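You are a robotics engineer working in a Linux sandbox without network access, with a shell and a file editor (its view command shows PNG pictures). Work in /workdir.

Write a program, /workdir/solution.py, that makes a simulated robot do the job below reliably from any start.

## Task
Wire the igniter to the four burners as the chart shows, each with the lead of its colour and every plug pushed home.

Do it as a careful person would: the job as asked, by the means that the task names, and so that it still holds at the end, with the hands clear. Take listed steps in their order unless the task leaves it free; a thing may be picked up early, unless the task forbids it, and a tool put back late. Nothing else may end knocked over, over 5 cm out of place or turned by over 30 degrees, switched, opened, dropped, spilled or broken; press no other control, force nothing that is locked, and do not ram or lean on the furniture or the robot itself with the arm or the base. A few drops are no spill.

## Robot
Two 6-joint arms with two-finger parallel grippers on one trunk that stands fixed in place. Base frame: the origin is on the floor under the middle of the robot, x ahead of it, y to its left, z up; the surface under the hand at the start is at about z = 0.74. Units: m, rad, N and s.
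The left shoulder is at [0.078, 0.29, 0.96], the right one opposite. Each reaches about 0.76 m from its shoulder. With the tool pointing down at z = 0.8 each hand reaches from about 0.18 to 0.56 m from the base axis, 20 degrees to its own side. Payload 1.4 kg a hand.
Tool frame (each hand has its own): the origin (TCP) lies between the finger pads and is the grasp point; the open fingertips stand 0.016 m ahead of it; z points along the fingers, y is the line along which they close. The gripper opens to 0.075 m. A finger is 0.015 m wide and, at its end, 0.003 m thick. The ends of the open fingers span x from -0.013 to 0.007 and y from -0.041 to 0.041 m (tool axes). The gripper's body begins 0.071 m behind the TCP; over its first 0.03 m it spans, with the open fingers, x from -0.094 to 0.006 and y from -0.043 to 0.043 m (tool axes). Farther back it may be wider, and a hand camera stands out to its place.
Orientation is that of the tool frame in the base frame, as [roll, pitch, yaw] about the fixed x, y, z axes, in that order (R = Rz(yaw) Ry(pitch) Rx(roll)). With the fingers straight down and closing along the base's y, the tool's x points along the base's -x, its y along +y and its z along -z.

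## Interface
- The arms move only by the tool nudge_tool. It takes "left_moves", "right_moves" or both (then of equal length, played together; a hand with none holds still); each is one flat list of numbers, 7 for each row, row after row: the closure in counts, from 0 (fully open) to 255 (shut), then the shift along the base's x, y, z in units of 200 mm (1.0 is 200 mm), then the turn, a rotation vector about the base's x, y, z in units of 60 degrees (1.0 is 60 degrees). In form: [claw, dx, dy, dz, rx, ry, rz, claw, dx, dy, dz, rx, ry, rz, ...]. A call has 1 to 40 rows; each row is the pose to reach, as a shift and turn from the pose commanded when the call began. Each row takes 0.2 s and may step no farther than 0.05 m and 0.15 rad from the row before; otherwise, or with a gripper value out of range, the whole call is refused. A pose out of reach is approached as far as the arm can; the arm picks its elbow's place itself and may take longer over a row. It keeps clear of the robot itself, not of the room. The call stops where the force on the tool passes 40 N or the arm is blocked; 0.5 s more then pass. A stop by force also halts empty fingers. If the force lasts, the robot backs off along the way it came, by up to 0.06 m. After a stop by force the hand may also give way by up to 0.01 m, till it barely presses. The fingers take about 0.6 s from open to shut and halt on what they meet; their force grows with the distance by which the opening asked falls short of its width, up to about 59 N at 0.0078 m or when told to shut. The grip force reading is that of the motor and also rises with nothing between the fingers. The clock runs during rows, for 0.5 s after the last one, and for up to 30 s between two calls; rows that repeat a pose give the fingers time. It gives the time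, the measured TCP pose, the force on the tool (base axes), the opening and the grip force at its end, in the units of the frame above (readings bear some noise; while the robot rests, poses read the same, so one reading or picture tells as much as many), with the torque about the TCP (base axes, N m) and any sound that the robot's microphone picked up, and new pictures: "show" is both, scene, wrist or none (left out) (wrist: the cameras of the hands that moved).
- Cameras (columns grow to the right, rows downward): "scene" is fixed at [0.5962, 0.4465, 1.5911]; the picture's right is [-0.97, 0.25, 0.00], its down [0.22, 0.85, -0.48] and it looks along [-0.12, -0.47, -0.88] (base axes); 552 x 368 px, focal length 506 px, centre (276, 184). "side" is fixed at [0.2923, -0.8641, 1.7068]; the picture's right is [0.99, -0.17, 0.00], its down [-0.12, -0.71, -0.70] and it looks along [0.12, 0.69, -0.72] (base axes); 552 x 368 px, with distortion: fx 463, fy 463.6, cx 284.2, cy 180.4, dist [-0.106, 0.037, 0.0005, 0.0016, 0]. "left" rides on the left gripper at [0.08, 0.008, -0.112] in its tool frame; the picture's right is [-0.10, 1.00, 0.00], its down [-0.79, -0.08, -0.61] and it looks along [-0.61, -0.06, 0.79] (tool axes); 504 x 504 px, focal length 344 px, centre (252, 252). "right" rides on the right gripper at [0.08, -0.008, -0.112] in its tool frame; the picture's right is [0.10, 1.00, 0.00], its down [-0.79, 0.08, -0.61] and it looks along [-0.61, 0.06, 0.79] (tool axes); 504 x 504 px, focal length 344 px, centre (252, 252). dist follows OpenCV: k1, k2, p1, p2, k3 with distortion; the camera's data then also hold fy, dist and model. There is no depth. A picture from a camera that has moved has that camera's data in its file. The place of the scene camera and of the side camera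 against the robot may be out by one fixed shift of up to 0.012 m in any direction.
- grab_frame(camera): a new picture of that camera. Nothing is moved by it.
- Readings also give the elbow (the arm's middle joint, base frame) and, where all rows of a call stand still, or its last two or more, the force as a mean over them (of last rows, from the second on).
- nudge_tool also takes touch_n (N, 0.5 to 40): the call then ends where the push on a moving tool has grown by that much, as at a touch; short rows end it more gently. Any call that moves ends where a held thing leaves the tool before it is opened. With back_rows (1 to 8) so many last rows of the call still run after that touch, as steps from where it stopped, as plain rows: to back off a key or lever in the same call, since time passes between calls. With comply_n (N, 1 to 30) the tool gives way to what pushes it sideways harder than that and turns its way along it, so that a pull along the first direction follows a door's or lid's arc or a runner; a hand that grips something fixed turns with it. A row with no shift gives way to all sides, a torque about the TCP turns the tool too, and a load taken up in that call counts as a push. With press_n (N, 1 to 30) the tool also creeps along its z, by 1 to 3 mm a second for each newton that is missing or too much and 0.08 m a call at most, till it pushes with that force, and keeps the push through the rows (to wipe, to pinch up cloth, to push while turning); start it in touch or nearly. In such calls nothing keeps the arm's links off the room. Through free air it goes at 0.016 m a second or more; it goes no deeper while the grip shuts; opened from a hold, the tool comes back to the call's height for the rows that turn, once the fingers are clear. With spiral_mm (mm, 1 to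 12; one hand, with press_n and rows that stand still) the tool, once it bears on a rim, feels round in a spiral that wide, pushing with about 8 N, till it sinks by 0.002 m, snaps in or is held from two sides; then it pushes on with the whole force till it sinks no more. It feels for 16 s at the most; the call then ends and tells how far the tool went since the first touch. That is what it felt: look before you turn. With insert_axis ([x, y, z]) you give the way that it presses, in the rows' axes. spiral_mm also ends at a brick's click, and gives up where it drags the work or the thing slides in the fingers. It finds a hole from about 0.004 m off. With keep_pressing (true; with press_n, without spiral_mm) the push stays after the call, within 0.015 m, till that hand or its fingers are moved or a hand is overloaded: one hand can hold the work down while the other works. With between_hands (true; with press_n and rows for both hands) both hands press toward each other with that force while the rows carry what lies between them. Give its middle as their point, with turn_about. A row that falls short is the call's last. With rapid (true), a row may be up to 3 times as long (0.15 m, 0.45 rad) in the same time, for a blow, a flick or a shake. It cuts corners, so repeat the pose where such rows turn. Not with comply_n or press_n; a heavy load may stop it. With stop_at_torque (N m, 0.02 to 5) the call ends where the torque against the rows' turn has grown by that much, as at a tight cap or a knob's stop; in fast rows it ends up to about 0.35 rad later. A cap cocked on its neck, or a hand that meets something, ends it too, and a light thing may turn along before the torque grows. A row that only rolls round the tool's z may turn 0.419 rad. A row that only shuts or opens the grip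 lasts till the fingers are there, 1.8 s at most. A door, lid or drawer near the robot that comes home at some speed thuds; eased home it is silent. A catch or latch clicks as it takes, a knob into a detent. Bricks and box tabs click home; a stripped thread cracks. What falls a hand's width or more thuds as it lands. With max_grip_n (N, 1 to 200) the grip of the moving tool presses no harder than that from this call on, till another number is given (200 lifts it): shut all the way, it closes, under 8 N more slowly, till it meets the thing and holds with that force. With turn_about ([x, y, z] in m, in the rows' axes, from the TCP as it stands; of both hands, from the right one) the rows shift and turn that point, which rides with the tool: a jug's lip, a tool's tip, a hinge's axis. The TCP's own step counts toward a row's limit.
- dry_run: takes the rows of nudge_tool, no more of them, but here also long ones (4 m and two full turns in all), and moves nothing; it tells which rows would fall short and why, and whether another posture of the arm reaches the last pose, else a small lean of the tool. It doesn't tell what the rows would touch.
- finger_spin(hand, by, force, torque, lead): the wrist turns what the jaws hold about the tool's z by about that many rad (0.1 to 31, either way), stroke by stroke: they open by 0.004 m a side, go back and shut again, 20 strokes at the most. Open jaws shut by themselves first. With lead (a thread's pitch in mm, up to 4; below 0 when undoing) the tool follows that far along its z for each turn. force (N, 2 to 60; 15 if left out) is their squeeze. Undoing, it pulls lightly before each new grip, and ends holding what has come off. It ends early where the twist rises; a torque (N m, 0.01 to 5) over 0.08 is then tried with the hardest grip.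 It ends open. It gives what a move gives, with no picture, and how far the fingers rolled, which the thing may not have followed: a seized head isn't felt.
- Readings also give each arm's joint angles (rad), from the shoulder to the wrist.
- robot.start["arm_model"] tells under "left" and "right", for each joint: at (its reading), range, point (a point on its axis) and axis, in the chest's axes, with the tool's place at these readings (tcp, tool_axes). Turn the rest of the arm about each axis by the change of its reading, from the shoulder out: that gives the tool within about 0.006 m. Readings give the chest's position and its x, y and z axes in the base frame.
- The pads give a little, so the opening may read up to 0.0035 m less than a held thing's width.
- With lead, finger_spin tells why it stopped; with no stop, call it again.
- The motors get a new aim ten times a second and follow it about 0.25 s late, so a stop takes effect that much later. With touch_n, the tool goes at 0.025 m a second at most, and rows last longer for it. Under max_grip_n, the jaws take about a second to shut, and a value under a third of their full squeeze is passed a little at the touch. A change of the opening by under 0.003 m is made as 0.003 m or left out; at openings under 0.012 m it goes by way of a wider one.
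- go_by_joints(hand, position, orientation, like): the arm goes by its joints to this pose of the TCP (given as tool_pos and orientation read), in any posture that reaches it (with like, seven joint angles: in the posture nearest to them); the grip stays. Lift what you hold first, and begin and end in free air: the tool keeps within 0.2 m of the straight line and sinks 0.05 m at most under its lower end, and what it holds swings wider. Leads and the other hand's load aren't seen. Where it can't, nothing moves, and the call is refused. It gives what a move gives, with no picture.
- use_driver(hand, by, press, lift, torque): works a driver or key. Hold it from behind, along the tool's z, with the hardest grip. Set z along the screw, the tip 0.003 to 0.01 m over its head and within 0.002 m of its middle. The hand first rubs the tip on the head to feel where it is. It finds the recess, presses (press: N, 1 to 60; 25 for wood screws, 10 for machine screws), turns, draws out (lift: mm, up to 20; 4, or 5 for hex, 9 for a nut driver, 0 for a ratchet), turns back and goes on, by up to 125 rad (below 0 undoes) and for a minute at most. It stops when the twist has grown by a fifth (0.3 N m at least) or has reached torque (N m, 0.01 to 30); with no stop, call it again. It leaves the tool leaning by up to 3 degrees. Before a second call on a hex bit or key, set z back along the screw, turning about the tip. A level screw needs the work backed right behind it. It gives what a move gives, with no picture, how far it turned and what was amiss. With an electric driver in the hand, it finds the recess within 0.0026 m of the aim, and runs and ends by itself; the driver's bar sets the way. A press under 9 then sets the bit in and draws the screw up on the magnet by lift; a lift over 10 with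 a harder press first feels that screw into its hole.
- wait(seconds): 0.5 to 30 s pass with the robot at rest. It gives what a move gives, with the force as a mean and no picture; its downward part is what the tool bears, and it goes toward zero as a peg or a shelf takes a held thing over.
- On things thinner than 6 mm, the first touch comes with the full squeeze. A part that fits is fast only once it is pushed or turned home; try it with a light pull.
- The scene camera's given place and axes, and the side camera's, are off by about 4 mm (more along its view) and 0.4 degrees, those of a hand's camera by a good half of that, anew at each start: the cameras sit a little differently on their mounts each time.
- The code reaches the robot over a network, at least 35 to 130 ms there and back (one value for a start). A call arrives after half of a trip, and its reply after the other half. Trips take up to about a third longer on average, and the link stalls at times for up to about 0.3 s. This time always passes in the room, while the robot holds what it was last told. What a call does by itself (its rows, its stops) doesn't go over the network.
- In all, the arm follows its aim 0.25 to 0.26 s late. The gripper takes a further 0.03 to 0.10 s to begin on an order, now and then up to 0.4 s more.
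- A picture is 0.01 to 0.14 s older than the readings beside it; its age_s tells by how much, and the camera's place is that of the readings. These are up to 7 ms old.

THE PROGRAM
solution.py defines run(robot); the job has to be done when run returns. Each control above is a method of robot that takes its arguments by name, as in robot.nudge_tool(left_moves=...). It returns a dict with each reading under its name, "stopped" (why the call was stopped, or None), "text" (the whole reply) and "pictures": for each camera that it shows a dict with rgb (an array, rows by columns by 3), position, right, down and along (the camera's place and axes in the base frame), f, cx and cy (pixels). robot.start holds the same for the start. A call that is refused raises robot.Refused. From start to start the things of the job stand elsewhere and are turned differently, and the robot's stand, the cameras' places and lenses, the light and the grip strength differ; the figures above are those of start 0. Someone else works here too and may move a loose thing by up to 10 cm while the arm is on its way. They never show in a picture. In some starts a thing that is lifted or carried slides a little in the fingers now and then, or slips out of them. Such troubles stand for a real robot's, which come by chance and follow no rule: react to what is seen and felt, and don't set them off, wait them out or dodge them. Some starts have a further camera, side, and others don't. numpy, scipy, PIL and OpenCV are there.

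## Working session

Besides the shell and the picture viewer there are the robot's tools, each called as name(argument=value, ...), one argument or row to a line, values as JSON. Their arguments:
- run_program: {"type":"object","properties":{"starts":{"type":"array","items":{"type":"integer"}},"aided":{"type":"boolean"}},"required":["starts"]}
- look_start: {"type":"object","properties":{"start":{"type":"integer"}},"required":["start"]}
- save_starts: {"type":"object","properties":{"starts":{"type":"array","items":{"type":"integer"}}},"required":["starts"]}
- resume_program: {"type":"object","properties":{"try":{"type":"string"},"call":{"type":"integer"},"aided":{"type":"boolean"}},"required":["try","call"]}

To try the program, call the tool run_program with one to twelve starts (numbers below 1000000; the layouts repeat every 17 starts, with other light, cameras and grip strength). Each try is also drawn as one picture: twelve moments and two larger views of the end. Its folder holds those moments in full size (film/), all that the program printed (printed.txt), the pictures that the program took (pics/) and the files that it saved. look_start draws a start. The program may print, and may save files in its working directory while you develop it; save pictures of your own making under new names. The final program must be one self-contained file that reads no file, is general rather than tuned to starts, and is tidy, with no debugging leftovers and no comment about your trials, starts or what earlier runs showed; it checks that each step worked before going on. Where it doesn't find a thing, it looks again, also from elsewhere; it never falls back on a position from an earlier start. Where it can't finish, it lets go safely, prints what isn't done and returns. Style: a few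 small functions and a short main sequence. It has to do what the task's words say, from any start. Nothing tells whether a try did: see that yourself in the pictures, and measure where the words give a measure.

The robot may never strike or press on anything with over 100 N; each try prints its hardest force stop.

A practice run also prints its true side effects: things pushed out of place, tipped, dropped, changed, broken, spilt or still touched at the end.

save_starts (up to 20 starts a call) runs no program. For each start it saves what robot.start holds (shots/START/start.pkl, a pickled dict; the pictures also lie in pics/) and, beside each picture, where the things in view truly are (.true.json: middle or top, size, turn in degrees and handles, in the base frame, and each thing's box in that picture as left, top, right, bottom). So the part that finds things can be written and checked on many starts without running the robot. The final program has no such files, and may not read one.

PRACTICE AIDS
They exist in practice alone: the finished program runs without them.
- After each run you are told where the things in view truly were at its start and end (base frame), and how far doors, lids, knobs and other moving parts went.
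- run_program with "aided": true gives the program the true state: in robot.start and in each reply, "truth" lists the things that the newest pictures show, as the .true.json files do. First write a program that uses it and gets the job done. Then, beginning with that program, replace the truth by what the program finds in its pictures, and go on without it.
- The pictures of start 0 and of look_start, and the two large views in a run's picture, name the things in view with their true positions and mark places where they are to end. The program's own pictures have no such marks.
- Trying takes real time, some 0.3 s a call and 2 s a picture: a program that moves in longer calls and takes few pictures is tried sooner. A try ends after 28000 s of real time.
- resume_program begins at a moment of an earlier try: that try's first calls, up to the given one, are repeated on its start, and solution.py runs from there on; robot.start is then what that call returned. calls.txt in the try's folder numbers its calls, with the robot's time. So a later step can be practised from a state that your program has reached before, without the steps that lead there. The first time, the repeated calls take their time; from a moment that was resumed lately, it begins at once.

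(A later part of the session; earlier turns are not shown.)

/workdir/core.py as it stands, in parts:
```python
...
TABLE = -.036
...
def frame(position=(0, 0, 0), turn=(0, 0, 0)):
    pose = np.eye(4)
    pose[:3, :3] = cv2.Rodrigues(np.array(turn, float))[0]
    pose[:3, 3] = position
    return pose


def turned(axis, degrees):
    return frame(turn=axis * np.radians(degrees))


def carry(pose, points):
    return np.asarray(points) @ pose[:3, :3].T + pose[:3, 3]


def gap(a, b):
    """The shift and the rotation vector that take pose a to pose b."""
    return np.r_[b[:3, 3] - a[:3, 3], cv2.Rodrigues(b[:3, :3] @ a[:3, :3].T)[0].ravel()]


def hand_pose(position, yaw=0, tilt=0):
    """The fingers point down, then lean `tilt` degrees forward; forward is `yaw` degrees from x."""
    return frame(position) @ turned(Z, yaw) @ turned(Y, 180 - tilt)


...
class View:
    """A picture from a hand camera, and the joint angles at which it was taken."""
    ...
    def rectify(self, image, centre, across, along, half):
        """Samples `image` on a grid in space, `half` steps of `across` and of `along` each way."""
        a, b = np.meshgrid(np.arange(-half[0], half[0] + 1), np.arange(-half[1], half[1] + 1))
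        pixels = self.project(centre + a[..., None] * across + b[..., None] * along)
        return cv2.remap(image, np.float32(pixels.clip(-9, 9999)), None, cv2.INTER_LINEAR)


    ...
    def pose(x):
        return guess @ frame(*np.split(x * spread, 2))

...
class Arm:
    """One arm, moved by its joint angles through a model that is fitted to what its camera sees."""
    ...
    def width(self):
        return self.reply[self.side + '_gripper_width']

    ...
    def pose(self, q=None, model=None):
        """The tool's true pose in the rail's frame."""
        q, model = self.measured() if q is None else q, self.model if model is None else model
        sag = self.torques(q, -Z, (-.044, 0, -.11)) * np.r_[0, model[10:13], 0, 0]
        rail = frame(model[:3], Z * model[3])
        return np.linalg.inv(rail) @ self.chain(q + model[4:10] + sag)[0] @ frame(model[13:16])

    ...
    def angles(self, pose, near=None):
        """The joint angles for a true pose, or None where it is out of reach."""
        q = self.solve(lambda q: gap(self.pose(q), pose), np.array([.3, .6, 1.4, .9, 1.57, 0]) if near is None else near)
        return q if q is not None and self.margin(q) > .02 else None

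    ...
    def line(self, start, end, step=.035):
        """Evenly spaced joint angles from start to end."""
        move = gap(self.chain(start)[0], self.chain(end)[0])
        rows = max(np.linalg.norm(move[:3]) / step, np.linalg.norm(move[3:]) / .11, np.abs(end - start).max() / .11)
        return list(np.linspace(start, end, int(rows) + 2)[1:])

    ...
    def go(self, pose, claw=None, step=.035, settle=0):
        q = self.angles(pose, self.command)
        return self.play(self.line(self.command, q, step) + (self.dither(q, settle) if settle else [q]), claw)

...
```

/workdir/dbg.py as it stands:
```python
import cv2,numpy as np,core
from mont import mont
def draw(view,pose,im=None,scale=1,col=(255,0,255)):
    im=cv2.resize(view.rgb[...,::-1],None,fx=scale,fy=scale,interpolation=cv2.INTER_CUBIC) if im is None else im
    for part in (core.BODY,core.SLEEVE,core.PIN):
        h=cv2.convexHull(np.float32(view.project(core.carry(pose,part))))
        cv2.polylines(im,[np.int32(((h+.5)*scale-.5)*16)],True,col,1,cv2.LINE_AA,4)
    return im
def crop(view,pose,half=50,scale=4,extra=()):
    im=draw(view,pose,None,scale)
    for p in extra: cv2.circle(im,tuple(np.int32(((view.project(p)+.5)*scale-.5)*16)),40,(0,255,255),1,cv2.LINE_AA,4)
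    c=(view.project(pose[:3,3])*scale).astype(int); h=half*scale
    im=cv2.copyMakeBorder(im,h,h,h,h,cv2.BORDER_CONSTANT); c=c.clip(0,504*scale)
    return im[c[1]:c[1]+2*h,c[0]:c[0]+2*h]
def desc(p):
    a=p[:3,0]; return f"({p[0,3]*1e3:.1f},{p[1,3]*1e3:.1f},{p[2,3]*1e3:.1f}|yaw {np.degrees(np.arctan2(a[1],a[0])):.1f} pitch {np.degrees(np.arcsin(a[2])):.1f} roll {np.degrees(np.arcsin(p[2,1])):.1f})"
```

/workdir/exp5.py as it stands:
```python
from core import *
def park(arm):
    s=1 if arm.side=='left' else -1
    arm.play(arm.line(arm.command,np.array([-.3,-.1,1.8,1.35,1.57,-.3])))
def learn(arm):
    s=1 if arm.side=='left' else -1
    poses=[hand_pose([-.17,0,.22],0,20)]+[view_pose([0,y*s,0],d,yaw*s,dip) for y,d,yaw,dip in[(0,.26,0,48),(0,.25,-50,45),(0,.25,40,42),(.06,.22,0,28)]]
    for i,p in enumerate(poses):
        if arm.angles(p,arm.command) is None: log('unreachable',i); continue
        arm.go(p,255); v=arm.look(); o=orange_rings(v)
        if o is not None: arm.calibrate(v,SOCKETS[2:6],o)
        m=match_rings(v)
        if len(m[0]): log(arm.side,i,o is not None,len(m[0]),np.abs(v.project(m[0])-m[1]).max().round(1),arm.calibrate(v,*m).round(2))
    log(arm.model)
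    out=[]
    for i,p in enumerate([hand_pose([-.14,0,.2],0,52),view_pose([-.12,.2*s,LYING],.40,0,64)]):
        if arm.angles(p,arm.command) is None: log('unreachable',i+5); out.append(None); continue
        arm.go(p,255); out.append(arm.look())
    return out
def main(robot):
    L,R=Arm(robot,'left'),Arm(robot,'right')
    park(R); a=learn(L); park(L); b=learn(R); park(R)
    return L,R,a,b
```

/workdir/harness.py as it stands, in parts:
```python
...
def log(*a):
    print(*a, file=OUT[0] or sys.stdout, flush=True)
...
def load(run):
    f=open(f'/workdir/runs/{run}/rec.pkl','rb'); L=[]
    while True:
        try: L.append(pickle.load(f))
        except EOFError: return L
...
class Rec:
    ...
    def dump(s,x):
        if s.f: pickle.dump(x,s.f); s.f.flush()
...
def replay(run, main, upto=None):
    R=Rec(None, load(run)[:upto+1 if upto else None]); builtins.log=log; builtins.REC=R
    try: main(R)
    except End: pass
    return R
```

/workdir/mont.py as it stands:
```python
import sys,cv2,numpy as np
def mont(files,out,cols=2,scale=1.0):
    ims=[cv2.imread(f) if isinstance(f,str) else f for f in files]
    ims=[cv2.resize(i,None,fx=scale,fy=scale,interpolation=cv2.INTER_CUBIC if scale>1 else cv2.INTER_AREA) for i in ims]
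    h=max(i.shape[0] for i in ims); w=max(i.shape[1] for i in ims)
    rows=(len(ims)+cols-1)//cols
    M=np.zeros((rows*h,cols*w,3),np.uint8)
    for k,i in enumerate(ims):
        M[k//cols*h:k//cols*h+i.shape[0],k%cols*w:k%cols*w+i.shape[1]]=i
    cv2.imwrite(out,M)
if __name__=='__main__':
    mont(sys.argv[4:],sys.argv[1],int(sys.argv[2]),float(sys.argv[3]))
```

run_program(
  starts=[9,10,11,12,13,14,15,16],
)

```text
start 9: the program ran to its end; ended at 49 s after 27 calls; force stops 0; side effects: none; picture: runs/016_start9/film.png
truly, at the start (base frame, m): red ignition lead middle [0.427, 0.0, 0.743]; red lead plug middle [0.435, 0.197, 0.746], turned 0.0 degrees; red lead plug middle [0.435, -0.197, 0.746], turned 180.0 degrees; yellow ignition lead middle [0.32, 0.005, 0.743]; yellow lead plug middle [0.332, 0.202, 0.746], turned 0.0 degrees; yellow lead plug middle [0.313, -0.192, 0.746], turned 172.0 degrees; blue ignition lead middle [0.352, -0.058, 0.743]; blue lead plug middle [0.394, 0.135, 0.746], turned -10.0 degrees; blue lead plug middle [0.325, -0.253, 0.746], turned 170.0 degrees; white ignition lead middle [0.46, -0.101, 0.743]; white lead plug middle [0.458, 0.096, 0.746], turned 3.0 degrees; white lead plug middle [0.478, -0.297, 0.746], turned -177.0 degrees
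truly, at the end (base frame, m): red ignition lead middle [0.427, 0.0, 0.743]; red lead plug middle [0.435, 0.197, 0.746], turned 0.0 degrees; red lead plug middle [0.435, -0.197, 0.746], turned 180.0 degrees; yellow ignition lead middle [0.32, 0.005, 0.743]; yellow lead plug middle [0.332, 0.202, 0.746], turned 0.0 degrees; yellow lead plug middle [0.313, -0.192, 0.746], turned 172.0 degrees; blue ignition lead middle [0.352, -0.058, 0.743]; blue lead plug middle [0.394, 0.135, 0.746], turned -10.0 degrees; blue lead plug middle [0.325, -0.253, 0.746], turned 170.0 degrees; white ignition lead middle [0.46, -0.101, 0.743]; white lead plug middle [0.458, 0.096, 0.746], turned 3.0 degrees; white lead plug middle [0.478, -0.297, 0.746], turned -177.0 degrees

start 10: the program ran to its end; ended at 48 s after 27 calls; force stops 0; side effects: none; picture: runs/016_start10/film.png
truly, at the start (base frame, m): red ignition lead middle [0.478, 0.07, 0.743]; red lead plug middle [0.491, 0.267, 0.746], turned -1.0 degrees; red lead plug middle [0.482, -0.126, 0.746], turned 179.0 degrees; yellow ignition lead middle [0.356, 0.115, 0.743]; yellow lead plug middle [0.394, 0.308, 0.746], turned -9.0 degrees; yellow lead plug middle [0.331, -0.081, 0.746], turned 171.0 degrees; blue ignition lead middle [0.376, -0.04, 0.743]; blue lead plug middle [0.341, 0.154, 0.747], turned 14.0 degrees; blue lead plug middle [0.425, -0.23, 0.746], turned -168.0 degrees; white ignition lead middle [0.446, 0.029, 0.743]; white lead plug middle [0.456, 0.225, 0.746], turned -1.0 degrees; white lead plug middle [0.451, -0.168, 0.746], turned 179.0 degrees
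truly, at the end (base frame, m): red ignition lead middle [0.478, 0.07, 0.743]; red lead plug middle [0.491, 0.267, 0.746], turned -1.0 degrees; red lead plug middle [0.482, -0.126, 0.746], turned 179.0 degrees; yellow ignition lead middle [0.356, 0.115, 0.743]; yellow lead plug middle [0.394, 0.308, 0.746], turned -9.0 degrees; yellow lead plug middle [0.331, -0.081, 0.746], turned 171.0 degrees; blue ignition lead middle [0.376, -0.04, 0.743]; blue lead plug middle [0.341, 0.154, 0.747], turned 14.0 degrees; blue lead plug middle [0.425, -0.23, 0.746], turned -168.0 degrees; white ignition lead middle [0.446, 0.029, 0.743]; white lead plug middle [0.456, 0.225, 0.746], turned -1.0 degrees; white lead plug middle [0.451, -0.168, 0.746], turned 179.0 degrees

start 11: the program ran to its end; ended at 57 s after 29 calls; force stops 0; side effects: none; picture: runs/016_start11/film.png
truly, at the start (base frame, m): red ignition lead middle [0.377, 0.1, 0.743]; red lead plug middle [0.385, 0.297, 0.746], turned 0.0 degrees; red lead plug middle [0.385, -0.097, 0.746], turned 180.0 degrees; yellow ignition lead middle [0.281, 0.032, 0.743]; yellow lead plug middle [0.305, 0.227, 0.746], turned -5.0 degrees; yellow lead plug middle [0.272, -0.165, 0.746], turned 175.0 degrees; blue ignition lead middle [0.442, -0.014, 0.743]; blue lead plug middle [0.448, 0.182, 0.746], turned 2.0 degrees; blue lead plug middle [0.465, -0.208, 0.746], turned -173.0 degrees; white ignition lead middle [0.41, 0.114, 0.743]; white lead plug middle [0.437, 0.308, 0.746], turned -10.0 degrees; white lead plug middle [0.416, -0.081, 0.746], turned 180.0 degrees
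truly, at the end (base frame, m): red ignition lead middle [0.377, 0.1, 0.743]; red lead plug middle [0.385, 0.297, 0.746], turned 0.0 degrees; red lead plug middle [0.385, -0.097, 0.746], turned 180.0 degrees; yellow ignition lead middle [0.281, 0.032, 0.743]; yellow lead plug middle [0.305, 0.227, 0.746], turned -5.0 degrees; yellow lead plug middle [0.272, -0.165, 0.746], turned 175.0 degrees; blue ignition lead middle [0.442, -0.014, 0.743]; blue lead plug middle [0.448, 0.182, 0.746], turned 2.0 degrees; blue lead plug middle [0.465, -0.208, 0.746], turned -173.0 degrees; white ignition lead middle [0.41, 0.114, 0.743]; white lead plug middle [0.437, 0.308, 0.746], turned -10.0 degrees; white lead plug middle [0.416, -0.081, 0.746], turned 180.0 degrees

start 12: the program ran to its end; ended at 57 s after 29 calls; force stops 0; side effects: none; picture: runs/016_start12/film.png
truly, at the start (base frame, m): red ignition lead middle [0.496, -0.03, 0.743]; red lead plug middle [0.492, 0.166, 0.746], turned 4.0 degrees; red lead plug middle [0.517, -0.226, 0.746], turned -176.0 degrees; yellow ignition lead middle [0.345, 0.038, 0.743]; yellow lead plug middle [0.348, 0.235, 0.746], turned 2.0 degrees; yellow lead plug middle [0.359, -0.158, 0.746], turned -178.0 degrees; blue ignition lead middle [0.383, -0.039, 0.743]; blue lead plug middle [0.382, 0.158, 0.746], turned 3.0 degrees; blue lead plug middle [0.399, -0.235, 0.746], turned -177.0 degrees; white ignition lead middle [0.453, -0.005, 0.743]; white lead plug middle [0.454, 0.192, 0.746], turned 2.0 degrees; white lead plug middle [0.468, -0.202, 0.746], turned -178.0 degrees
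truly, at the end (base frame, m): red ignition lead middle [0.496, -0.03, 0.743]; red lead plug middle [0.492, 0.166, 0.746], turned 4.0 degrees; red lead plug middle [0.517, -0.226, 0.746], turned -176.0 degrees; yellow ignition lead middle [0.345, 0.038, 0.743]; yellow lead plug middle [0.348, 0.235, 0.746], turned 2.0 degrees; yellow lead plug middle [0.359, -0.158, 0.746], turned -178.0 degrees; blue ignition lead middle [0.383, -0.039, 0.743]; blue lead plug middle [0.382, 0.158, 0.746], turned 3.0 degrees; blue lead plug middle [0.399, -0.235, 0.746], turned -177.0 degrees; white ignition lead middle [0.453, -0.005, 0.743]; white lead plug middle [0.454, 0.192, 0.746], turned 2.0 degrees; white lead plug middle [0.468, -0.202, 0.746], turned -178.0 degrees

start 13: the program ran to its end; ended at 57 s after 29 calls; force stops 0; side effects: none; picture: runs/016_start13/film.png
truly, at the start (base frame, m): red ignition lead middle [0.425, 0.072, 0.745]; red lead plug middle [0.37, 0.261, 0.747], turned 25.0 degrees; red lead plug middle [0.464, -0.121, 0.746], turned -177.0 degrees; yellow ignition lead middle [0.344, -0.001, 0.743]; yellow lead plug middle [0.341, 0.196, 0.746], turned 3.0 degrees; yellow lead plug middle [0.363, -0.197, 0.746], turned -177.0 degrees; blue ignition lead middle [0.41, 0.134, 0.743]; blue lead plug middle [0.445, 0.327, 0.746], turned -6.0 degrees; blue lead plug middle [0.393, -0.062, 0.746], turned 172.0 degrees; white ignition lead middle [0.456, -0.016, 0.743]; white lead plug middle [0.495, 0.178, 0.746], turned -10.0 degrees; white lead plug middle [0.42, -0.21, 0.746], turned 164.0 degrees; wiring chart middle [0.742, 0.17, 0.873], turned -97.0 degrees
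truly, at the end (base frame, m): red ignition lead middle [0.425, 0.072, 0.745]; red lead plug middle [0.37, 0.261, 0.747], turned 25.0 degrees; red lead plug middle [0.464, -0.121, 0.746], turned -177.0 degrees; yellow ignition lead middle [0.344, -0.001, 0.743]; yellow lead plug middle [0.341, 0.196, 0.746], turned 3.0 degrees; yellow lead plug middle [0.363, -0.197, 0.746], turned -177.0 degrees; blue ignition lead middle [0.41, 0.134, 0.743]; blue lead plug middle [0.445, 0.327, 0.746], turned -6.0 degrees; blue lead plug middle [0.393, -0.062, 0.746], turned 172.0 degrees; white ignition lead middle [0.456, -0.016, 0.743]; white lead plug middle [0.495, 0.178, 0.746], turned -10.0 degrees; white lead plug middle [0.42, -0.21, 0.746], turned 164.0 degrees

start 14: the program ran to its end; ended at 54 s after 29 calls; force stops 0; side effects: none; picture: runs/016_start14/film.png
truly, at the start (base frame, m): red ignition lead middle [0.351, -0.018, 0.743]; red lead plug middle [0.346, 0.177, 0.746], turned 3.0 degrees; red lead plug middle [0.379, -0.211, 0.746], turned -179.0 degrees; yellow ignition lead middle [0.287, -0.105, 0.743]; yellow lead plug middle [0.318, 0.09, 0.746], turned -7.0 degrees; yellow lead plug middle [0.272, -0.301, 0.746], turned 173.0 degrees; blue ignition lead middle [0.382, 0.043, 0.744]; blue lead plug middle [0.437, 0.232, 0.746], turned -11.0 degrees; blue lead plug middle [0.294, -0.131, 0.747], turned 137.0 degrees; white ignition lead middle [0.426, -0.14, 0.743]; white lead plug middle [0.418, 0.057, 0.746], turned 5.0 degrees; white lead plug middle [0.449, -0.335, 0.746], turned -175.0 degrees
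truly, at the end (base frame, m): red ignition lead middle [0.351, -0.018, 0.743]; red lead plug middle [0.346, 0.177, 0.746], turned 3.0 degrees; red lead plug middle [0.379, -0.211, 0.746], turned -179.0 degrees; yellow ignition lead middle [0.287, -0.105, 0.743]; yellow lead plug middle [0.318, 0.09, 0.746], turned -7.0 degrees; yellow lead plug middle [0.272, -0.301, 0.746], turned 173.0 degrees; blue ignition lead middle [0.382, 0.043, 0.744]; blue lead plug middle [0.437, 0.232, 0.746], turned -11.0 degrees; blue lead plug middle [0.294, -0.131, 0.747], turned 137.0 degrees; white ignition lead middle [0.426, -0.14, 0.743]; white lead plug middle [0.418, 0.057, 0.746], turned 5.0 degrees; white lead plug middle [0.449, -0.335, 0.746], turned -175.0 degrees

start 15: the program ran to its end; ended at 51 s after 27 calls; force stops 0; side effects: none; picture: runs/016_start15/film.png
truly, at the start (base frame, m): red ignition lead middle [0.492, -0.216, 0.744]; red lead plug middle [0.504, -0.021, 0.746], turned -3.0 degrees; red lead plug middle [0.519, -0.41, 0.746], turned -169.0 degrees; yellow ignition lead middle [0.335, -0.069, 0.743]; yellow lead plug middle [0.363, 0.125, 0.746], turned -3.0 degrees; yellow lead plug middle [0.323, -0.265, 0.746], turned 174.0 degrees; blue ignition lead middle [0.372, -0.162, 0.743]; blue lead plug middle [0.331, 0.031, 0.747], turned 19.0 degrees; blue lead plug middle [0.418, -0.354, 0.746], turned -167.0 degrees; white ignition lead middle [0.491, -0.061, 0.743]; white lead plug middle [0.496, 0.136, 0.746], turned 0.0 degrees; white lead plug middle [0.508, -0.257, 0.746], turned -177.0 degrees
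truly, at the end (base frame, m): red ignition lead middle [0.492, -0.216, 0.744]; red lead plug middle [0.504, -0.021, 0.746], turned -3.0 degrees; red lead plug middle [0.519, -0.41, 0.746], turned -169.0 degrees; yellow ignition lead middle [0.335, -0.069, 0.743]; yellow lead plug middle [0.363, 0.125, 0.746], turned -3.0 degrees; yellow lead plug middle [0.323, -0.265, 0.746], turned 174.0 degrees; blue ignition lead middle [0.372, -0.162, 0.743]; blue lead plug middle [0.331, 0.031, 0.747], turned 19.0 degrees; blue lead plug middle [0.418, -0.354, 0.746], turned -167.0 degrees; white ignition lead middle [0.491, -0.061, 0.743]; white lead plug middle [0.496, 0.136, 0.746], turned 0.0 degrees; white lead plug middle [0.508, -0.257, 0.746], turned -177.0 degrees

start 16: the program ran to its end; ended at 49 s after 27 calls; force stops 0; side effects: none; picture: runs/016_start16/film.png
truly, at the start (base frame, m): red ignition lead middle [0.418, 0.004, 0.744]; red lead plug middle [0.411, 0.201, 0.747], turned 6.0 degrees; red lead plug middle [0.434, -0.193, 0.746], turned -179.0 degrees; yellow ignition lead middle [0.438, 0.112, 0.744]; yellow lead plug middle [0.419, 0.305, 0.746], turned 10.0 degrees; yellow lead plug middle [0.494, -0.074, 0.746], turned -160.0 degrees; blue ignition lead middle [0.386, 0.038, 0.743]; blue lead plug middle [0.395, 0.234, 0.746], turned 0.0 degrees; blue lead plug middle [0.393, -0.159, 0.746], turned 180.0 degrees; white ignition lead middle [0.453, -0.072, 0.743]; white lead plug middle [0.488, 0.115, 0.746], turned -19.0 degrees; white lead plug middle [0.479, -0.263, 0.746], turned -174.0 degrees
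truly, at the end (base frame, m): red ignition lead middle [0.418, 0.004, 0.744]; red lead plug middle [0.411, 0.201, 0.747], turned 6.0 degrees; red lead plug middle [0.434, -0.193, 0.746], turned -179.0 degrees; yellow ignition lead middle [0.438, 0.112, 0.744]; yellow lead plug middle [0.419, 0.305, 0.746], turned 10.0 degrees; yellow lead plug middle [0.494, -0.074, 0.746], turned -160.0 degrees; blue ignition lead middle [0.386, 0.038, 0.743]; blue lead plug middle [0.395, 0.234, 0.746], turned 0.0 degrees; blue lead plug middle [0.393, -0.159, 0.746], turned 180.0 degrees; white ignition lead middle [0.453, -0.072, 0.743]; white lead plug middle [0.488, 0.115, 0.746], turned -19.0 degrees; white lead plug middle [0.479, -0.263, 0.746], turned -174.0 degrees
```

```bash
cd /workdir; for d in runs/015* runs/016*; do echo $d $(grep -v '^\[' $d/log.txt | tr '\n' ';' | sed 's/left/L/g;s/right/R/g;s/True/o/g;s/False/-/g' | cut -c1-330); done
```

```text
runs/015_start0 L 0 o 8 0.9 0.03;L 1 o 6 0.4 0.06;L 2 o 6 0.7 0.06;L 3 o 6 0.8 0.24;L 4 o 6 1.8 0.4;R 0 o 8 1.7 0.04;R 1 o 6 0.7 0.09;R 2 o 6 0.5 0.09;R 3 o 6 0.9 0.24;R 4 o 6 1.0 0.29;END calls 31 t 62.1 real 87 cpu 10;
runs/015_start1 L 0 o 8 2.7 0.04;L 1 o 6 0.6 0.09;L 2 o 6 0.5 0.08;unreachable 3;L 4 o 6 0.7 0.13;R 0 o 8 2.3 0.04;R 1 o 6 0.4 0.06;R 2 o 6 0.6 0.1;unreachable 3;R 4 o 6 0.8 0.14;END calls 27 t 50.7 real 72 cpu 7;
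runs/015_start2 L 0 o 7 2.7 0.05;L 1 o 6 0.6 0.07;L 2 o 6 0.6 0.07;L 3 o 6 1.1 0.21;L 4 o 6 1.9 0.29;R 0 o 8 2.2 0.04;unreachable 1;R 2 o 6 0.6 0.05;unreachable 3;R 4 o 6 0.5 0.13;END calls 27 t 52.0 real 77 cpu 8;
runs/015_start3 L 0 o 8 2.6 0.04;L 1 o 6 1.0 0.17;L 2 o 5 0.7 0.16;unreachable 3;L 4 o 6 0.8 0.21;R 0 o 8 2.4 0.03;R 1 o 6 0.6 0.07;R 2 o 6 0.4 0.09;R 3 o 6 0.7 0.21;R 4 o 6 0.7 0.26;END calls 29 t 54.2 real 83 cpu 9;
runs/015_start4 L 0 o 8 0.4 0.03;L 1 o 6 0.8 0.14;L 2 - 1 6.4 0.14;unreachable 3;L 4 o 6 2.3 0.2;R 0 o 8 2.7 0.03;R 1 o 6 0.3 0.04;R 2 - 4 3.4 0.07;R 3 o 6 1.1 0.33;R 4 o 6 0.7 0.33;END calls 29 t 54.1 real 82 cpu 7;
runs/015_start5 L 0 o 8 1.0 0.03;L 1 o 7 1.2 0.17;L 2 o 6 0.7 0.15;unreachable 3;L 4 o 6 1.2 0.24;R 0 o 8 2.0 0.03;R 1 o 6 0.7 0.1;R 2 o 6 0.7 0.11;R 3 o 6 1.3 0.31;R 4 o 6 1.5 0.39;END calls 29 t 53.5 real 83 cpu 8;
runs/015_start6 L 0 o 8 0.7 0.04;L 1 o 6 0.8 0.14;L 2 o 6 0.7 0.13;unreachable 3;L 4 o 6 1.4 0.24;R 0 o 8 1.2 0.02;R 1 o 6 0.4 0.07;R 2 - 6 1.3 0.1;R 3 o 7 2.2 0.33;R 4 o 6 1.1 0.41;END calls 29 t 54.1 real 80 cpu 8;
runs/015_start7 L 0 o 8 1.4 0.04;unreachable 1;L 2 o 6 0.8 0.12;unreachable 3;L 4 o 6 1.1 0.15;R 0 o 7 0.6 0.03;R 1 o 6 0.3 0.04;R 2 o 6 0.5 0.08;R 3 o 7 0.9 0.19;R 4 o 6 1.1 0.29;END calls 27 t 52.5 real 77 cpu 7;
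runs/015_start8 L 0 o 7 3.8 0.05;L 1 o 6 0.5 0.09;L 2 o 6 0.4 0.08;unreachable 3;L 4 o 6 0.9 0.19;R 0 o 8 0.5 0.04;R 1 o 6 0.4 0.07;R 2 o 6 0.6 0.09;R 3 o 7 1.9 0.32;R 4 o 6 0.9 0.44;END calls 29 t 56.5 real 81 cpu 8;
runs/016_start10 L 0 o 8 0.9 0.03;L 1 o 6 0.8 0.1;L 2 o 6 0.6 0.08;unreachable 3;L 4 o 6 0.5 0.12;R 0 o 8 2.2 0.03;R 1 o 6 0.4 0.05;R 2 - 6 1.8 0.06;unreachable 3;R 4 o 6 0.6 0.14;END calls 27 t 48.2 real 61 cpu 7;
runs/016_start11 L 0 o 7 0.8 0.03;L 1 o 6 0.5 0.05;L 2 o 6 0.6 0.08;L 3 o 7 0.9 0.14;L 4 o 6 0.7 0.21;R 0 o 8 0.5 0.04;R 1 o 6 0.3 0.04;R 2 o 6 0.7 0.07;unreachable 3;R 4 o 6 0.8 0.18;END calls 29 t 56.5 real 77 cpu 9;
runs/016_start12 L 0 o 8 0.6 0.04;L 1 o 6 0.4 0.08;L 2 o 6 0.5 0.11;L 3 o 7 1.2 0.2;L 4 o 6 0.7 0.23;R 0 o 8 1.2 0.04;R 1 o 6 1.1 0.17;R 2 o 6 0.6 0.16;unreachable 3;R 4 o 6 1.3 0.29;END calls 29 t 56.5 real 74 cpu 9;
runs/016_start13 L 0 o 8 2.3 0.03;L 1 o 6 0.6 0.12;L 2 o 6 0.5 0.11;L 3 o 6 1.2 0.39;L 4 o 6 1.7 0.49;R 1 o 7 3.3 0.04;R 2 - 2 5.2 0.05;unreachable 3;R 4 o 6 1.6 0.2;END calls 29 t 57.2 real 73 cpu 8;
runs/016_start14 L 0 o 8 1.2 0.03;L 1 o 6 0.7 0.14;L 2 - 6 5.8 0.15;unreachable 3;L 4 o 6 0.9 0.23;R 0 o 7 0.7 0.05;R 1 o 6 0.4 0.08;R 2 o 6 0.6 0.08;R 3 o 7 0.8 0.21;R 4 o 6 0.9 0.34;END calls 29 t 53.9 real 68 cpu 8;
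runs/016_start15 L 0 o 6 1.6 0.13;unreachable 1;L 2 o 6 0.6 0.1;unreachable 3;L 4 o 6 1.9 0.16;R 0 o 7 0.9 0.01;R 1 o 6 0.6 0.07;R 2 o 6 0.4 0.05;R 3 o 7 1.2 0.17;R 4 o 6 0.5 0.22;END calls 27 t 51.1 real 65 cpu 8;
runs/016_start16 L 0 o 8 0.8 0.03;L 1 o 6 0.5 0.07;L 2 o 6 0.6 0.08;unreachable 3;L 4 o 6 1.1 0.16;R 0 o 8 1.3 0.03;R 1 o 6 0.3 0.04;R 2 o 6 0.5 0.06;unreachable 3;R 4 o 6 0.2 0.08;END calls 27 t 48.5 real 64 cpu 7;
runs/016_start9 L 0 o 8 1.4 0.02;L 1 o 6 0.4 0.06;L 2 o 6 0.6 0.06;unreachable 3;L 4 o 6 1.0 0.11;R 0 o 8 1.0 0.03;R 1 o 6 0.4 0.06;R 2 o 6 0.6 0.06;unreachable 3;R 4 - 6 4.8 0.12;END calls 27 t 48.7 real 67 cpu 8;
```

```bash
cd /workdir; cp core.py old/core_015.py; mkdir -p cache; cat > t3.py <<'E'
import harness,exp5,pickle,sys
from core import *
harness.log=lambda *a:None
for n in range(int(sys.argv[1]),17,2):
    out=[]
    harness.replay(f'01{5 if n<9 else 6}_start{n}',lambda r: out.extend(exp5.main(r)))
    L,R,a,b=out
    d={}
    for arm,vs in((L,a),(R,b)):
        d[arm.side]=dict(model=arm.model,views=[(v.q,v.rgb,v.marks) for v in arm.views+vs])
    pickle.dump((arm.robot.start,d),open(f'cache/{n}.pkl','wb'))
    print(n,L.model[:4],R.model[:4],L.model[13:16],R.model[13:16])
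E
export OMP_NUM_THREADS=1; python3 t3.py 0 > o0 & python3 t3.py 1 > o1; wait; sort -n o0 o1; rm o0 o1
cat >> dbg.py <<'E'
import pickle
def cached(n):
    st,d=pickle.load(open(f'/workdir/cache/{n}.pkl','rb'))
    class Rb: start=st
    arms=[]
    for side in('left','right'):
        a=core.Arm(Rb,side); a.model=d[side]['model']; a.all=[]
        for q,rgb,marks in d[side]['views']:
            a.measured=lambda q=q:q
            v=core.View(a,{**st['pictures'][side],'rgb':rgb}); v.marks=marks; a.all.append(v)
        del a.measured
        arms.append(a)
    return arms
E
python3 - <<'E'
from dbg import *
ims=[]
for n in range(17):
    L,R=cached(n); ims.append(np.hstack([L.all[-1].rgb[:330,::-1,::-1][::-1],R.all[-1].rgb[:330,::-1,::-1][::-1]]))
mont(ims,'v/a.png',3,.6)
mont([cached(n)[0].all[-2].rgb[::-1,::-1,::-1] for n in range(17)],'v/b.png',6,.6)
E
```

```text
0 [ 0.4678 -0.0048  0.7747 -0.0071] [0.4904 0.0032 0.775  0.0112] [-0.0016  0.0029  0.0001] [-0.0054  0.002  -0.0019]
1 [0.5146 0.0048 0.7653 0.002 ] [ 0.528  -0.0096  0.7687 -0.0154] [0.0015 0.0042 0.007 ] [ 0.0048 -0.0028  0.006 ]
2 [ 0.5386  0.0969  0.7772 -0.0044] [ 0.5218  0.0981  0.7721 -0.0048] [-0.0024  0.0024 -0.0051] [-0.0004  0.0011  0.0016]
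3 [ 0.4543 -0.0432  0.7603  0.0163] [ 0.473  -0.0536  0.7864  0.0043] [0.0039 0.0019 0.0005] [-0.0014  0.0028 -0.0049]
4 [ 0.4672 -0.046   0.7663  0.0118] [ 0.4772 -0.0545  0.7863  0.0074] [0.0057 0.0022 0.0032] [-0.0019 -0.0015 -0.0024]
5 [ 0.4577 -0.0422  0.7609  0.0219] [ 0.4708 -0.0539  0.7814 -0.0068] [0.0023 0.002  0.0032] [-0.0026  0.002  -0.004 ]
6 [ 0.468  -0.0447  0.7627  0.0201] [ 0.4753 -0.0462  0.7737  0.0149] [0.0047 0.0033 0.0016] [-0.0047  0.0015 -0.0022]
7 [ 0.473  -0.1045  0.7724 -0.011 ] [ 0.4784 -0.105   0.7737  0.0094] [-0.0033  0.0036 -0.0002] [-0.0021  0.0012 -0.0035]
8 [ 0.4725 -0.0335  0.7667  0.0261] [ 0.4601 -0.0434  0.7794  0.0258] [ 0.006  -0.001   0.0022] [-0.0012  0.0036 -0.0034]
9 [0.5176 0.0036 0.7683 0.0065] [ 0.5231 -0.0032  0.7648 -0.0036] [ 0.0021 -0.0026  0.0056] [ 0.0012 -0.0011  0.0075]
10 [0.53   0.0064 0.7627 0.009 ] [ 0.5297 -0.0098  0.7639 -0.012 ] [ 0.0032 -0.0043  0.0054] [ 0.0049 -0.0006  0.0073]
11 [ 0.4803  0.0984  0.776  -0.0179] [ 0.4844  0.0973  0.7605 -0.005 ] [-0.     -0.0025 -0.007 ] [ 0.0076 -0.0033  0.0012]
12 [ 0.5342  0.0529  0.7761 -0.0038] [ 0.5245  0.0502  0.7679 -0.0108] [-0.0049 -0.0026 -0.0057] [ 0.0061 -0.005   0.0076]
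13 [ 0.5163  0.0502  0.7793 -0.0057] [0.5231 0.0579 0.7729 0.0208] [ 0.0005  0.0027 -0.0048] [0.0031 0.0021 0.0091]
14 [ 0.5076 -0.0967  0.7615  0.0058] [ 0.4757 -0.1068  0.7773  0.0109] [0.0052 0.0026 0.0075] [-0.0041  0.0017 -0.0013]
15 [ 0.5348 -0.0885  0.7721  0.0185] [ 0.5161 -0.0966  0.7781  0.0221] [-0.0053  0.0011 -0.0019] [-0.0078  0.002  -0.003 ]
16 [0.5248 0.0072 0.7537 0.0063] [ 0.5283 -0.0061  0.7647 -0.0035] [0.0046 0.0015 0.0087] [0.0054 0.0008 0.0036]
```

View /workdir/v/a.png

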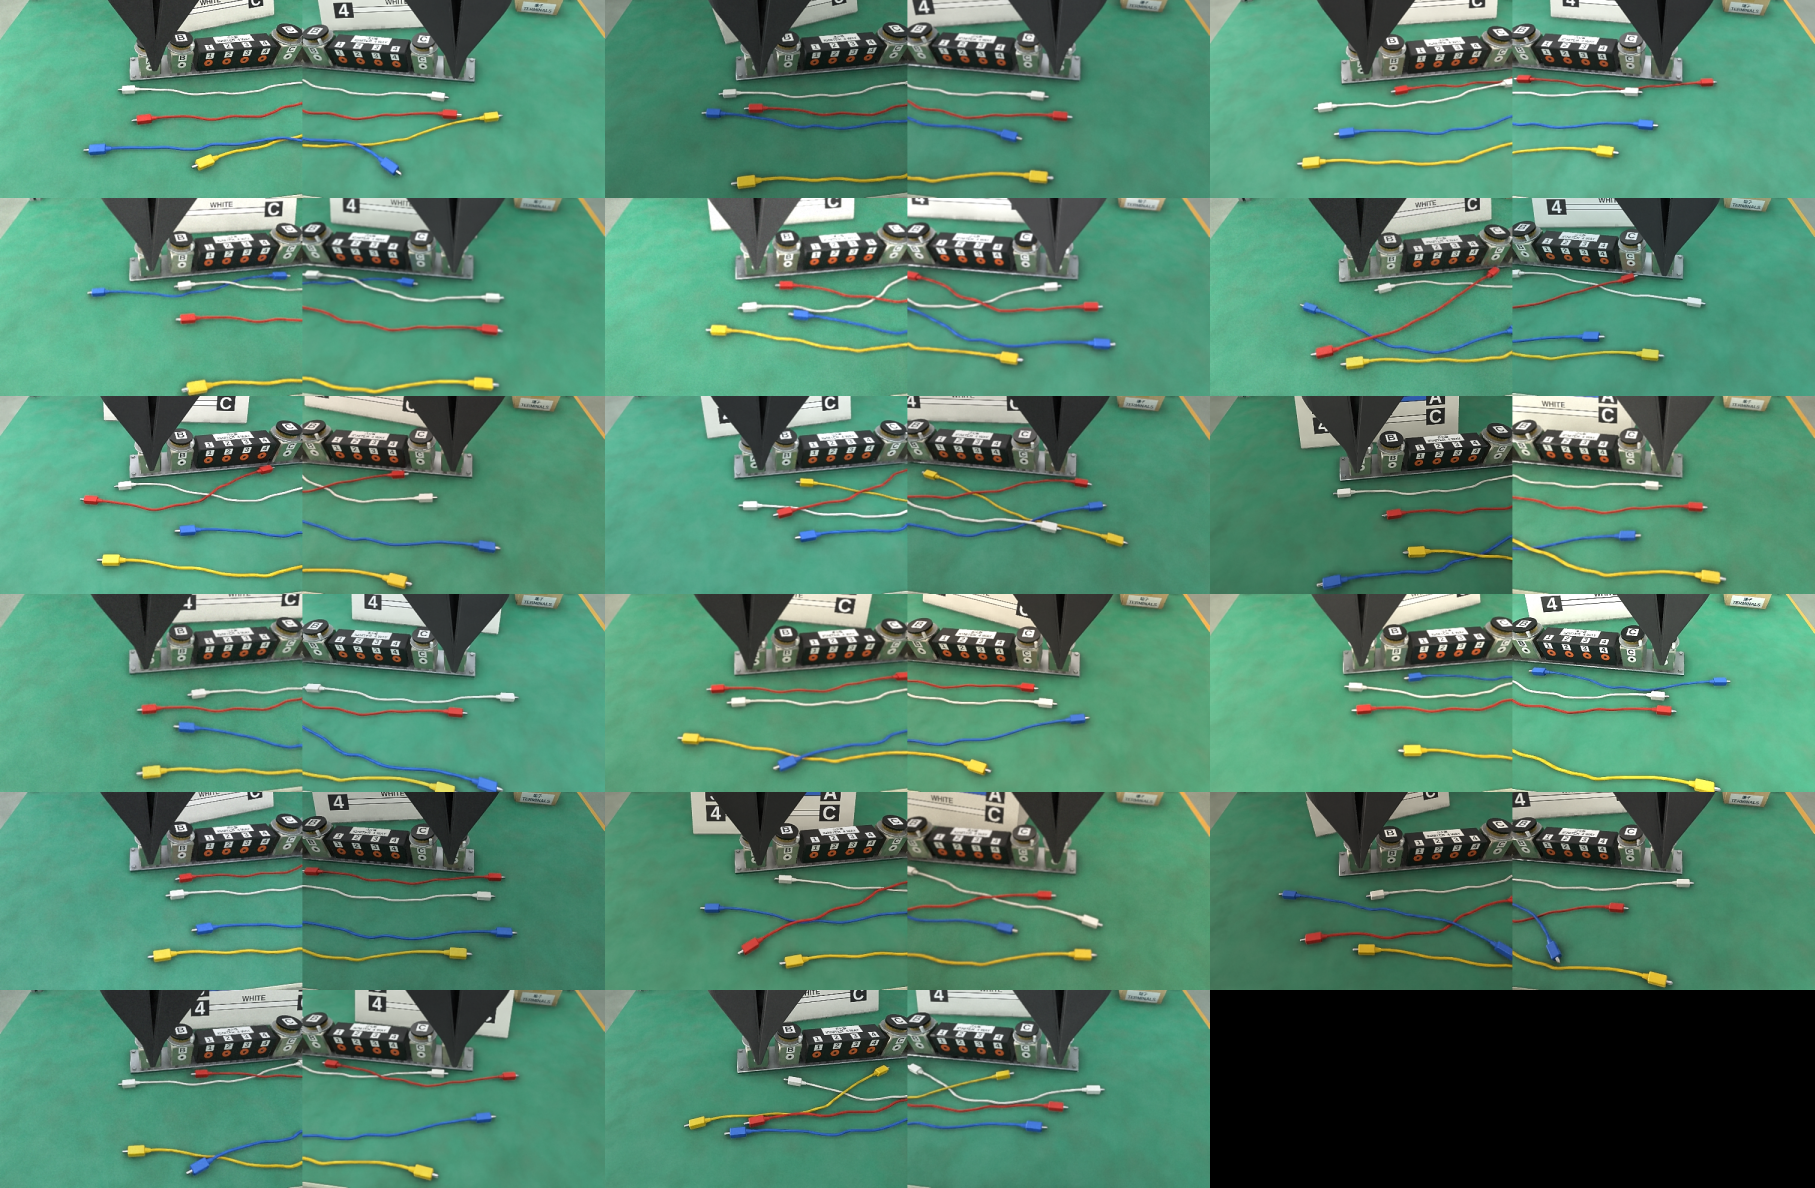

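View /workdir/v/b.png

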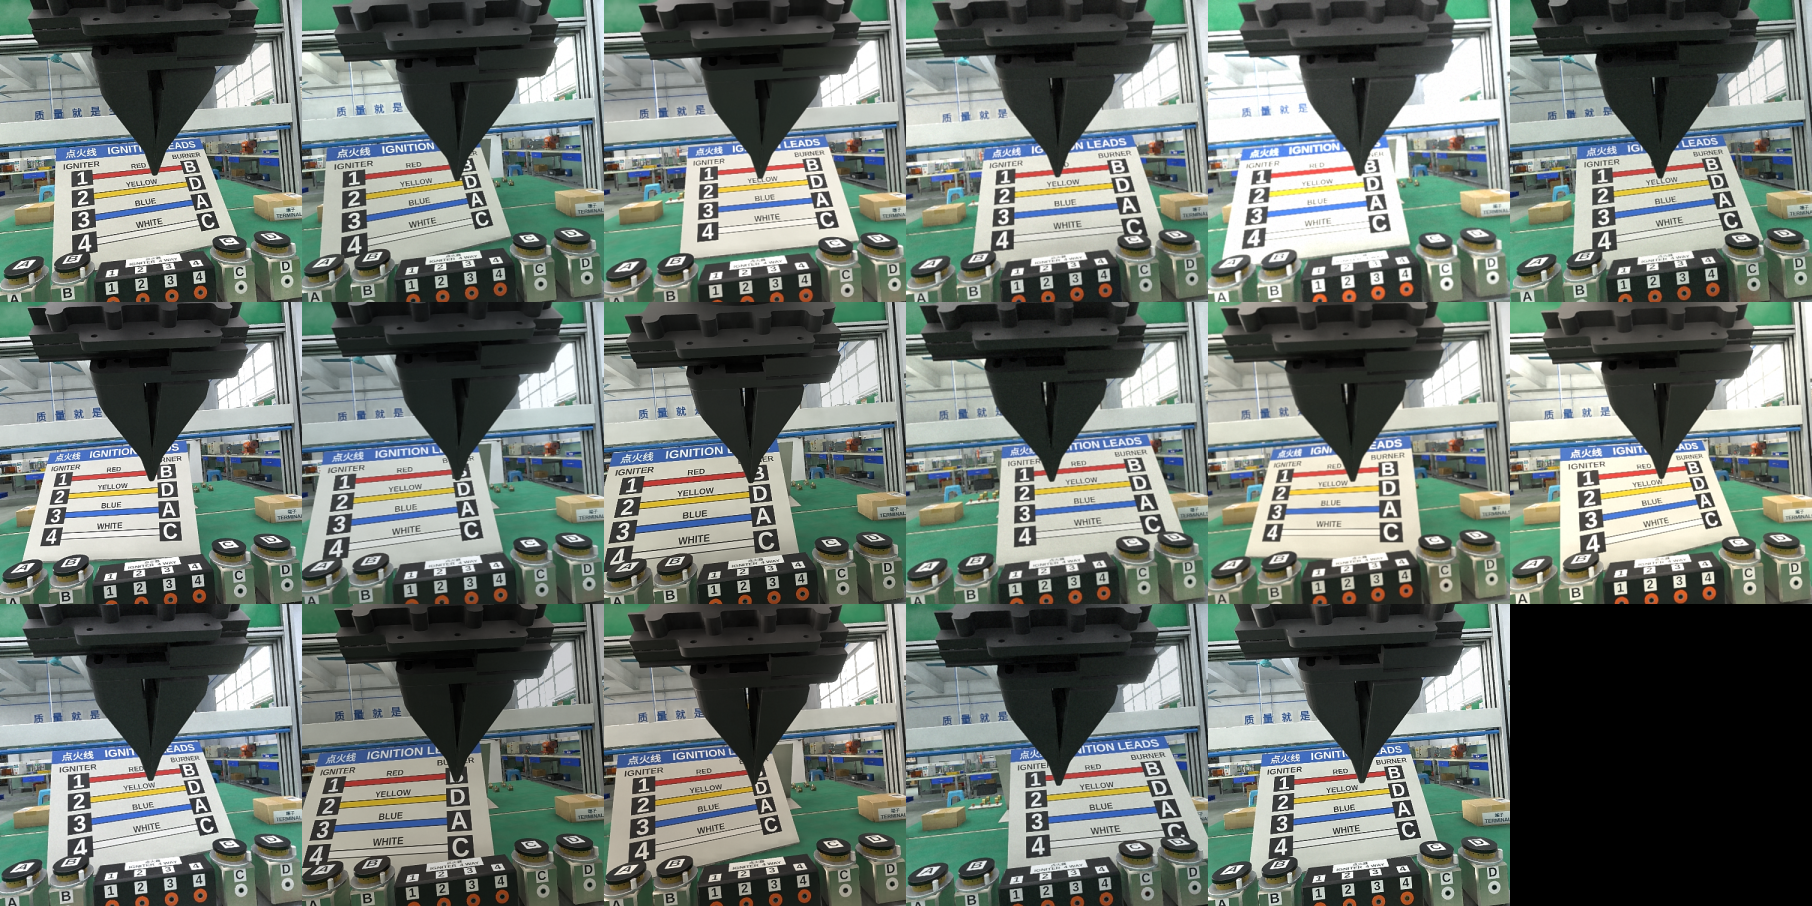

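```bash
cd /workdir; cat > t4.py <<'E'
from dbg import *
from core import *
ims=[]
st=cached(0)
for n,side,i in[(0,0,-1),(0,1,-1),(9,0,-1),(9,1,-1)]:
    a=cached(n)[side]; v=a.all[i]; T=a.pose(v.q); s=.00025
    im=v.rectify(v.rgb,carry(T,[.006,0,-.035]),T[:3,1]*s,T[:3,2]*s,(240,240))[...,::-1].copy()
    im=np.uint8(np.clip(im*1.6,0,255))
    for k in range(0,481,40): cv2.line(im,(k,0),(k,480),(255,255,255) if k==240 else (120,120,120)); cv2.line(im,(0,k-20),(480,k-20),(255,255,255) if k==400 else (120,120,120))
    ims.append(im)
mont(ims,'v/a.png',4)
E
python3 t4.py
cat > exp6.py <<'E'
from core import *
import exp5
def main(robot):
    L,R,a,b=exp5.main(robot)
    for y,yaw,tilt,lean in[(0,-90,40,0),(0,-90,10,0),(0,-90,40,15),(-.15,-90,40,0),(-.12,-90,40,0),(-.15,-90,40,15),(0,-65,40,0),(0,0,20,0),(0,0,40,0),(.118,0,40,0),(.118,0,30,0)]:
        def at(D,z=0): return frame([-D,y,z+(TABLE+.012 if yaw else -.005)])@turned(Y,-lean)@hand_pose([0,0,0],yaw,tilt)@frame([-.006,0,-.016])
        if L.angles(at(.06,.06),L.command) is None or L.angles(at(0),L.command) is None: log('unreach',y,yaw,tilt,lean); continue
        L.go(at(.07,.09),180); L.go(at(.05 if yaw else .036)); res=[]
        for D in np.arange(.05 if yaw else .03,-.005,-.006):
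            L.go(at(D),step=.01,settle=4); e=gap(at(D),L.pose()); res.append(round(-carry(L.pose(),[.006,0,.016])[0]*1e3,1))
            if e[0]<-.005 or L.reply['stopped']: break
        log(y,yaw,tilt,lean,L.width(),[float(r) for r in res],e[3:].round(2))
        L.go(at(.06)); L.go(at(.07,.09))
E
cat > solution.py <<'E'
import sys; sys.path.insert(0,'/workdir')
import harness, exp6
def run(robot): harness.run(robot, exp6.main, ("016_start9",27))
E
```

```text
(no output)
```

resume_program(
  try="016_start9",
  call=27,
)

```text
start 9: the program ran to its end; ended at 184 s after 77 calls; force stops 0; side effects: none; picture: runs/017_start9/film.png
truly, at the start (base frame, m): red ignition lead middle [0.427, 0.0, 0.743]; red lead plug middle [0.435, 0.197, 0.746], turned 0.0 degrees; red lead plug middle [0.435, -0.197, 0.746], turned 180.0 degrees; yellow ignition lead middle [0.32, 0.005, 0.743]; yellow lead plug middle [0.332, 0.202, 0.746], turned 0.0 degrees; yellow lead plug middle [0.313, -0.192, 0.746], turned 172.0 degrees; blue ignition lead middle [0.352, -0.058, 0.743]; blue lead plug middle [0.394, 0.135, 0.746], turned -10.0 degrees; blue lead plug middle [0.325, -0.253, 0.746], turned 170.0 degrees; white ignition lead middle [0.46, -0.101, 0.743]; white lead plug middle [0.458, 0.096, 0.746], turned 3.0 degrees; white lead plug middle [0.478, -0.297, 0.746], turned -177.0 degrees
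truly, at the end (base frame, m): red ignition lead middle [0.427, 0.0, 0.743]; red lead plug middle [0.435, 0.197, 0.746], turned 0.0 degrees; red lead plug middle [0.435, -0.197, 0.746], turned 180.0 degrees; yellow ignition lead middle [0.32, 0.005, 0.743]; yellow lead plug middle [0.332, 0.202, 0.746], turned 0.0 degrees; yellow lead plug middle [0.313, -0.192, 0.746], turned 172.0 degrees; blue ignition lead middle [0.352, -0.058, 0.743]; blue lead plug middle [0.394, 0.135, 0.746], turned -10.0 degrees; blue lead plug middle [0.325, -0.253, 0.746], turned 170.0 degrees; white ignition lead middle [0.46, -0.101, 0.743]; white lead plug middle [0.458, 0.096, 0.746], turned 2.0 degrees; white lead plug middle [0.478, -0.297, 0.746], turned -177.0 degrees; wiring chart middle [0.784, -0.086, 0.873], turned -93.0 degrees
```

```bash
cd /workdir; d=$(ls -d runs/* | tail -1); echo $d; tail -n +13 $d/log.txt
```

```text
runs/017_start9
0 -90 40 0 0.0219 [50.9, 45.1, 39.5, 40.7] [ 0.01  0.03 -0.  ]
unreach 0 -90 10 0
0 -90 40 15 0.0217 [50.9, 45.5, 38.5, 32.5, 27.3, 22.3, 23.6] [ 0.01  0.03 -0.  ]
unreach -0.15 -90 40 0
unreach -0.12 -90 40 0
-0.15 -90 40 15 0.0219 [51.9, 43.9, 38.6, 31.9, 27.0, 21.1, 21.2] [ 0.    0.02 -0.01]
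0 -65 40 0 0.0219 [51.6, 45.4, 39.2, 32.9, 28.3, 29.3] [ 0.    0.03 -0.01]
0 0 20 0 0.022 [30.3, 24.7, 22.9, 23.0] [ 0.01  0.03 -0.01]
0 0 40 0 0.022 [31.2, 24.8, 18.9, 13.0, 8.1, 8.0] [ 0.01  0.02 -0.01]
0.118 0 40 0 0.022 [31.4, 25.6, 20.2, 12.9, 8.7, 9.0] [ 0.01  0.02 -0.  ]
0.118 0 30 0 0.022 [31.1, 24.9, 19.3, 15.7, 16.3] [ 0.01  0.03 -0.01]
END calls 104 t 184.0 real 118 cpu 8
```

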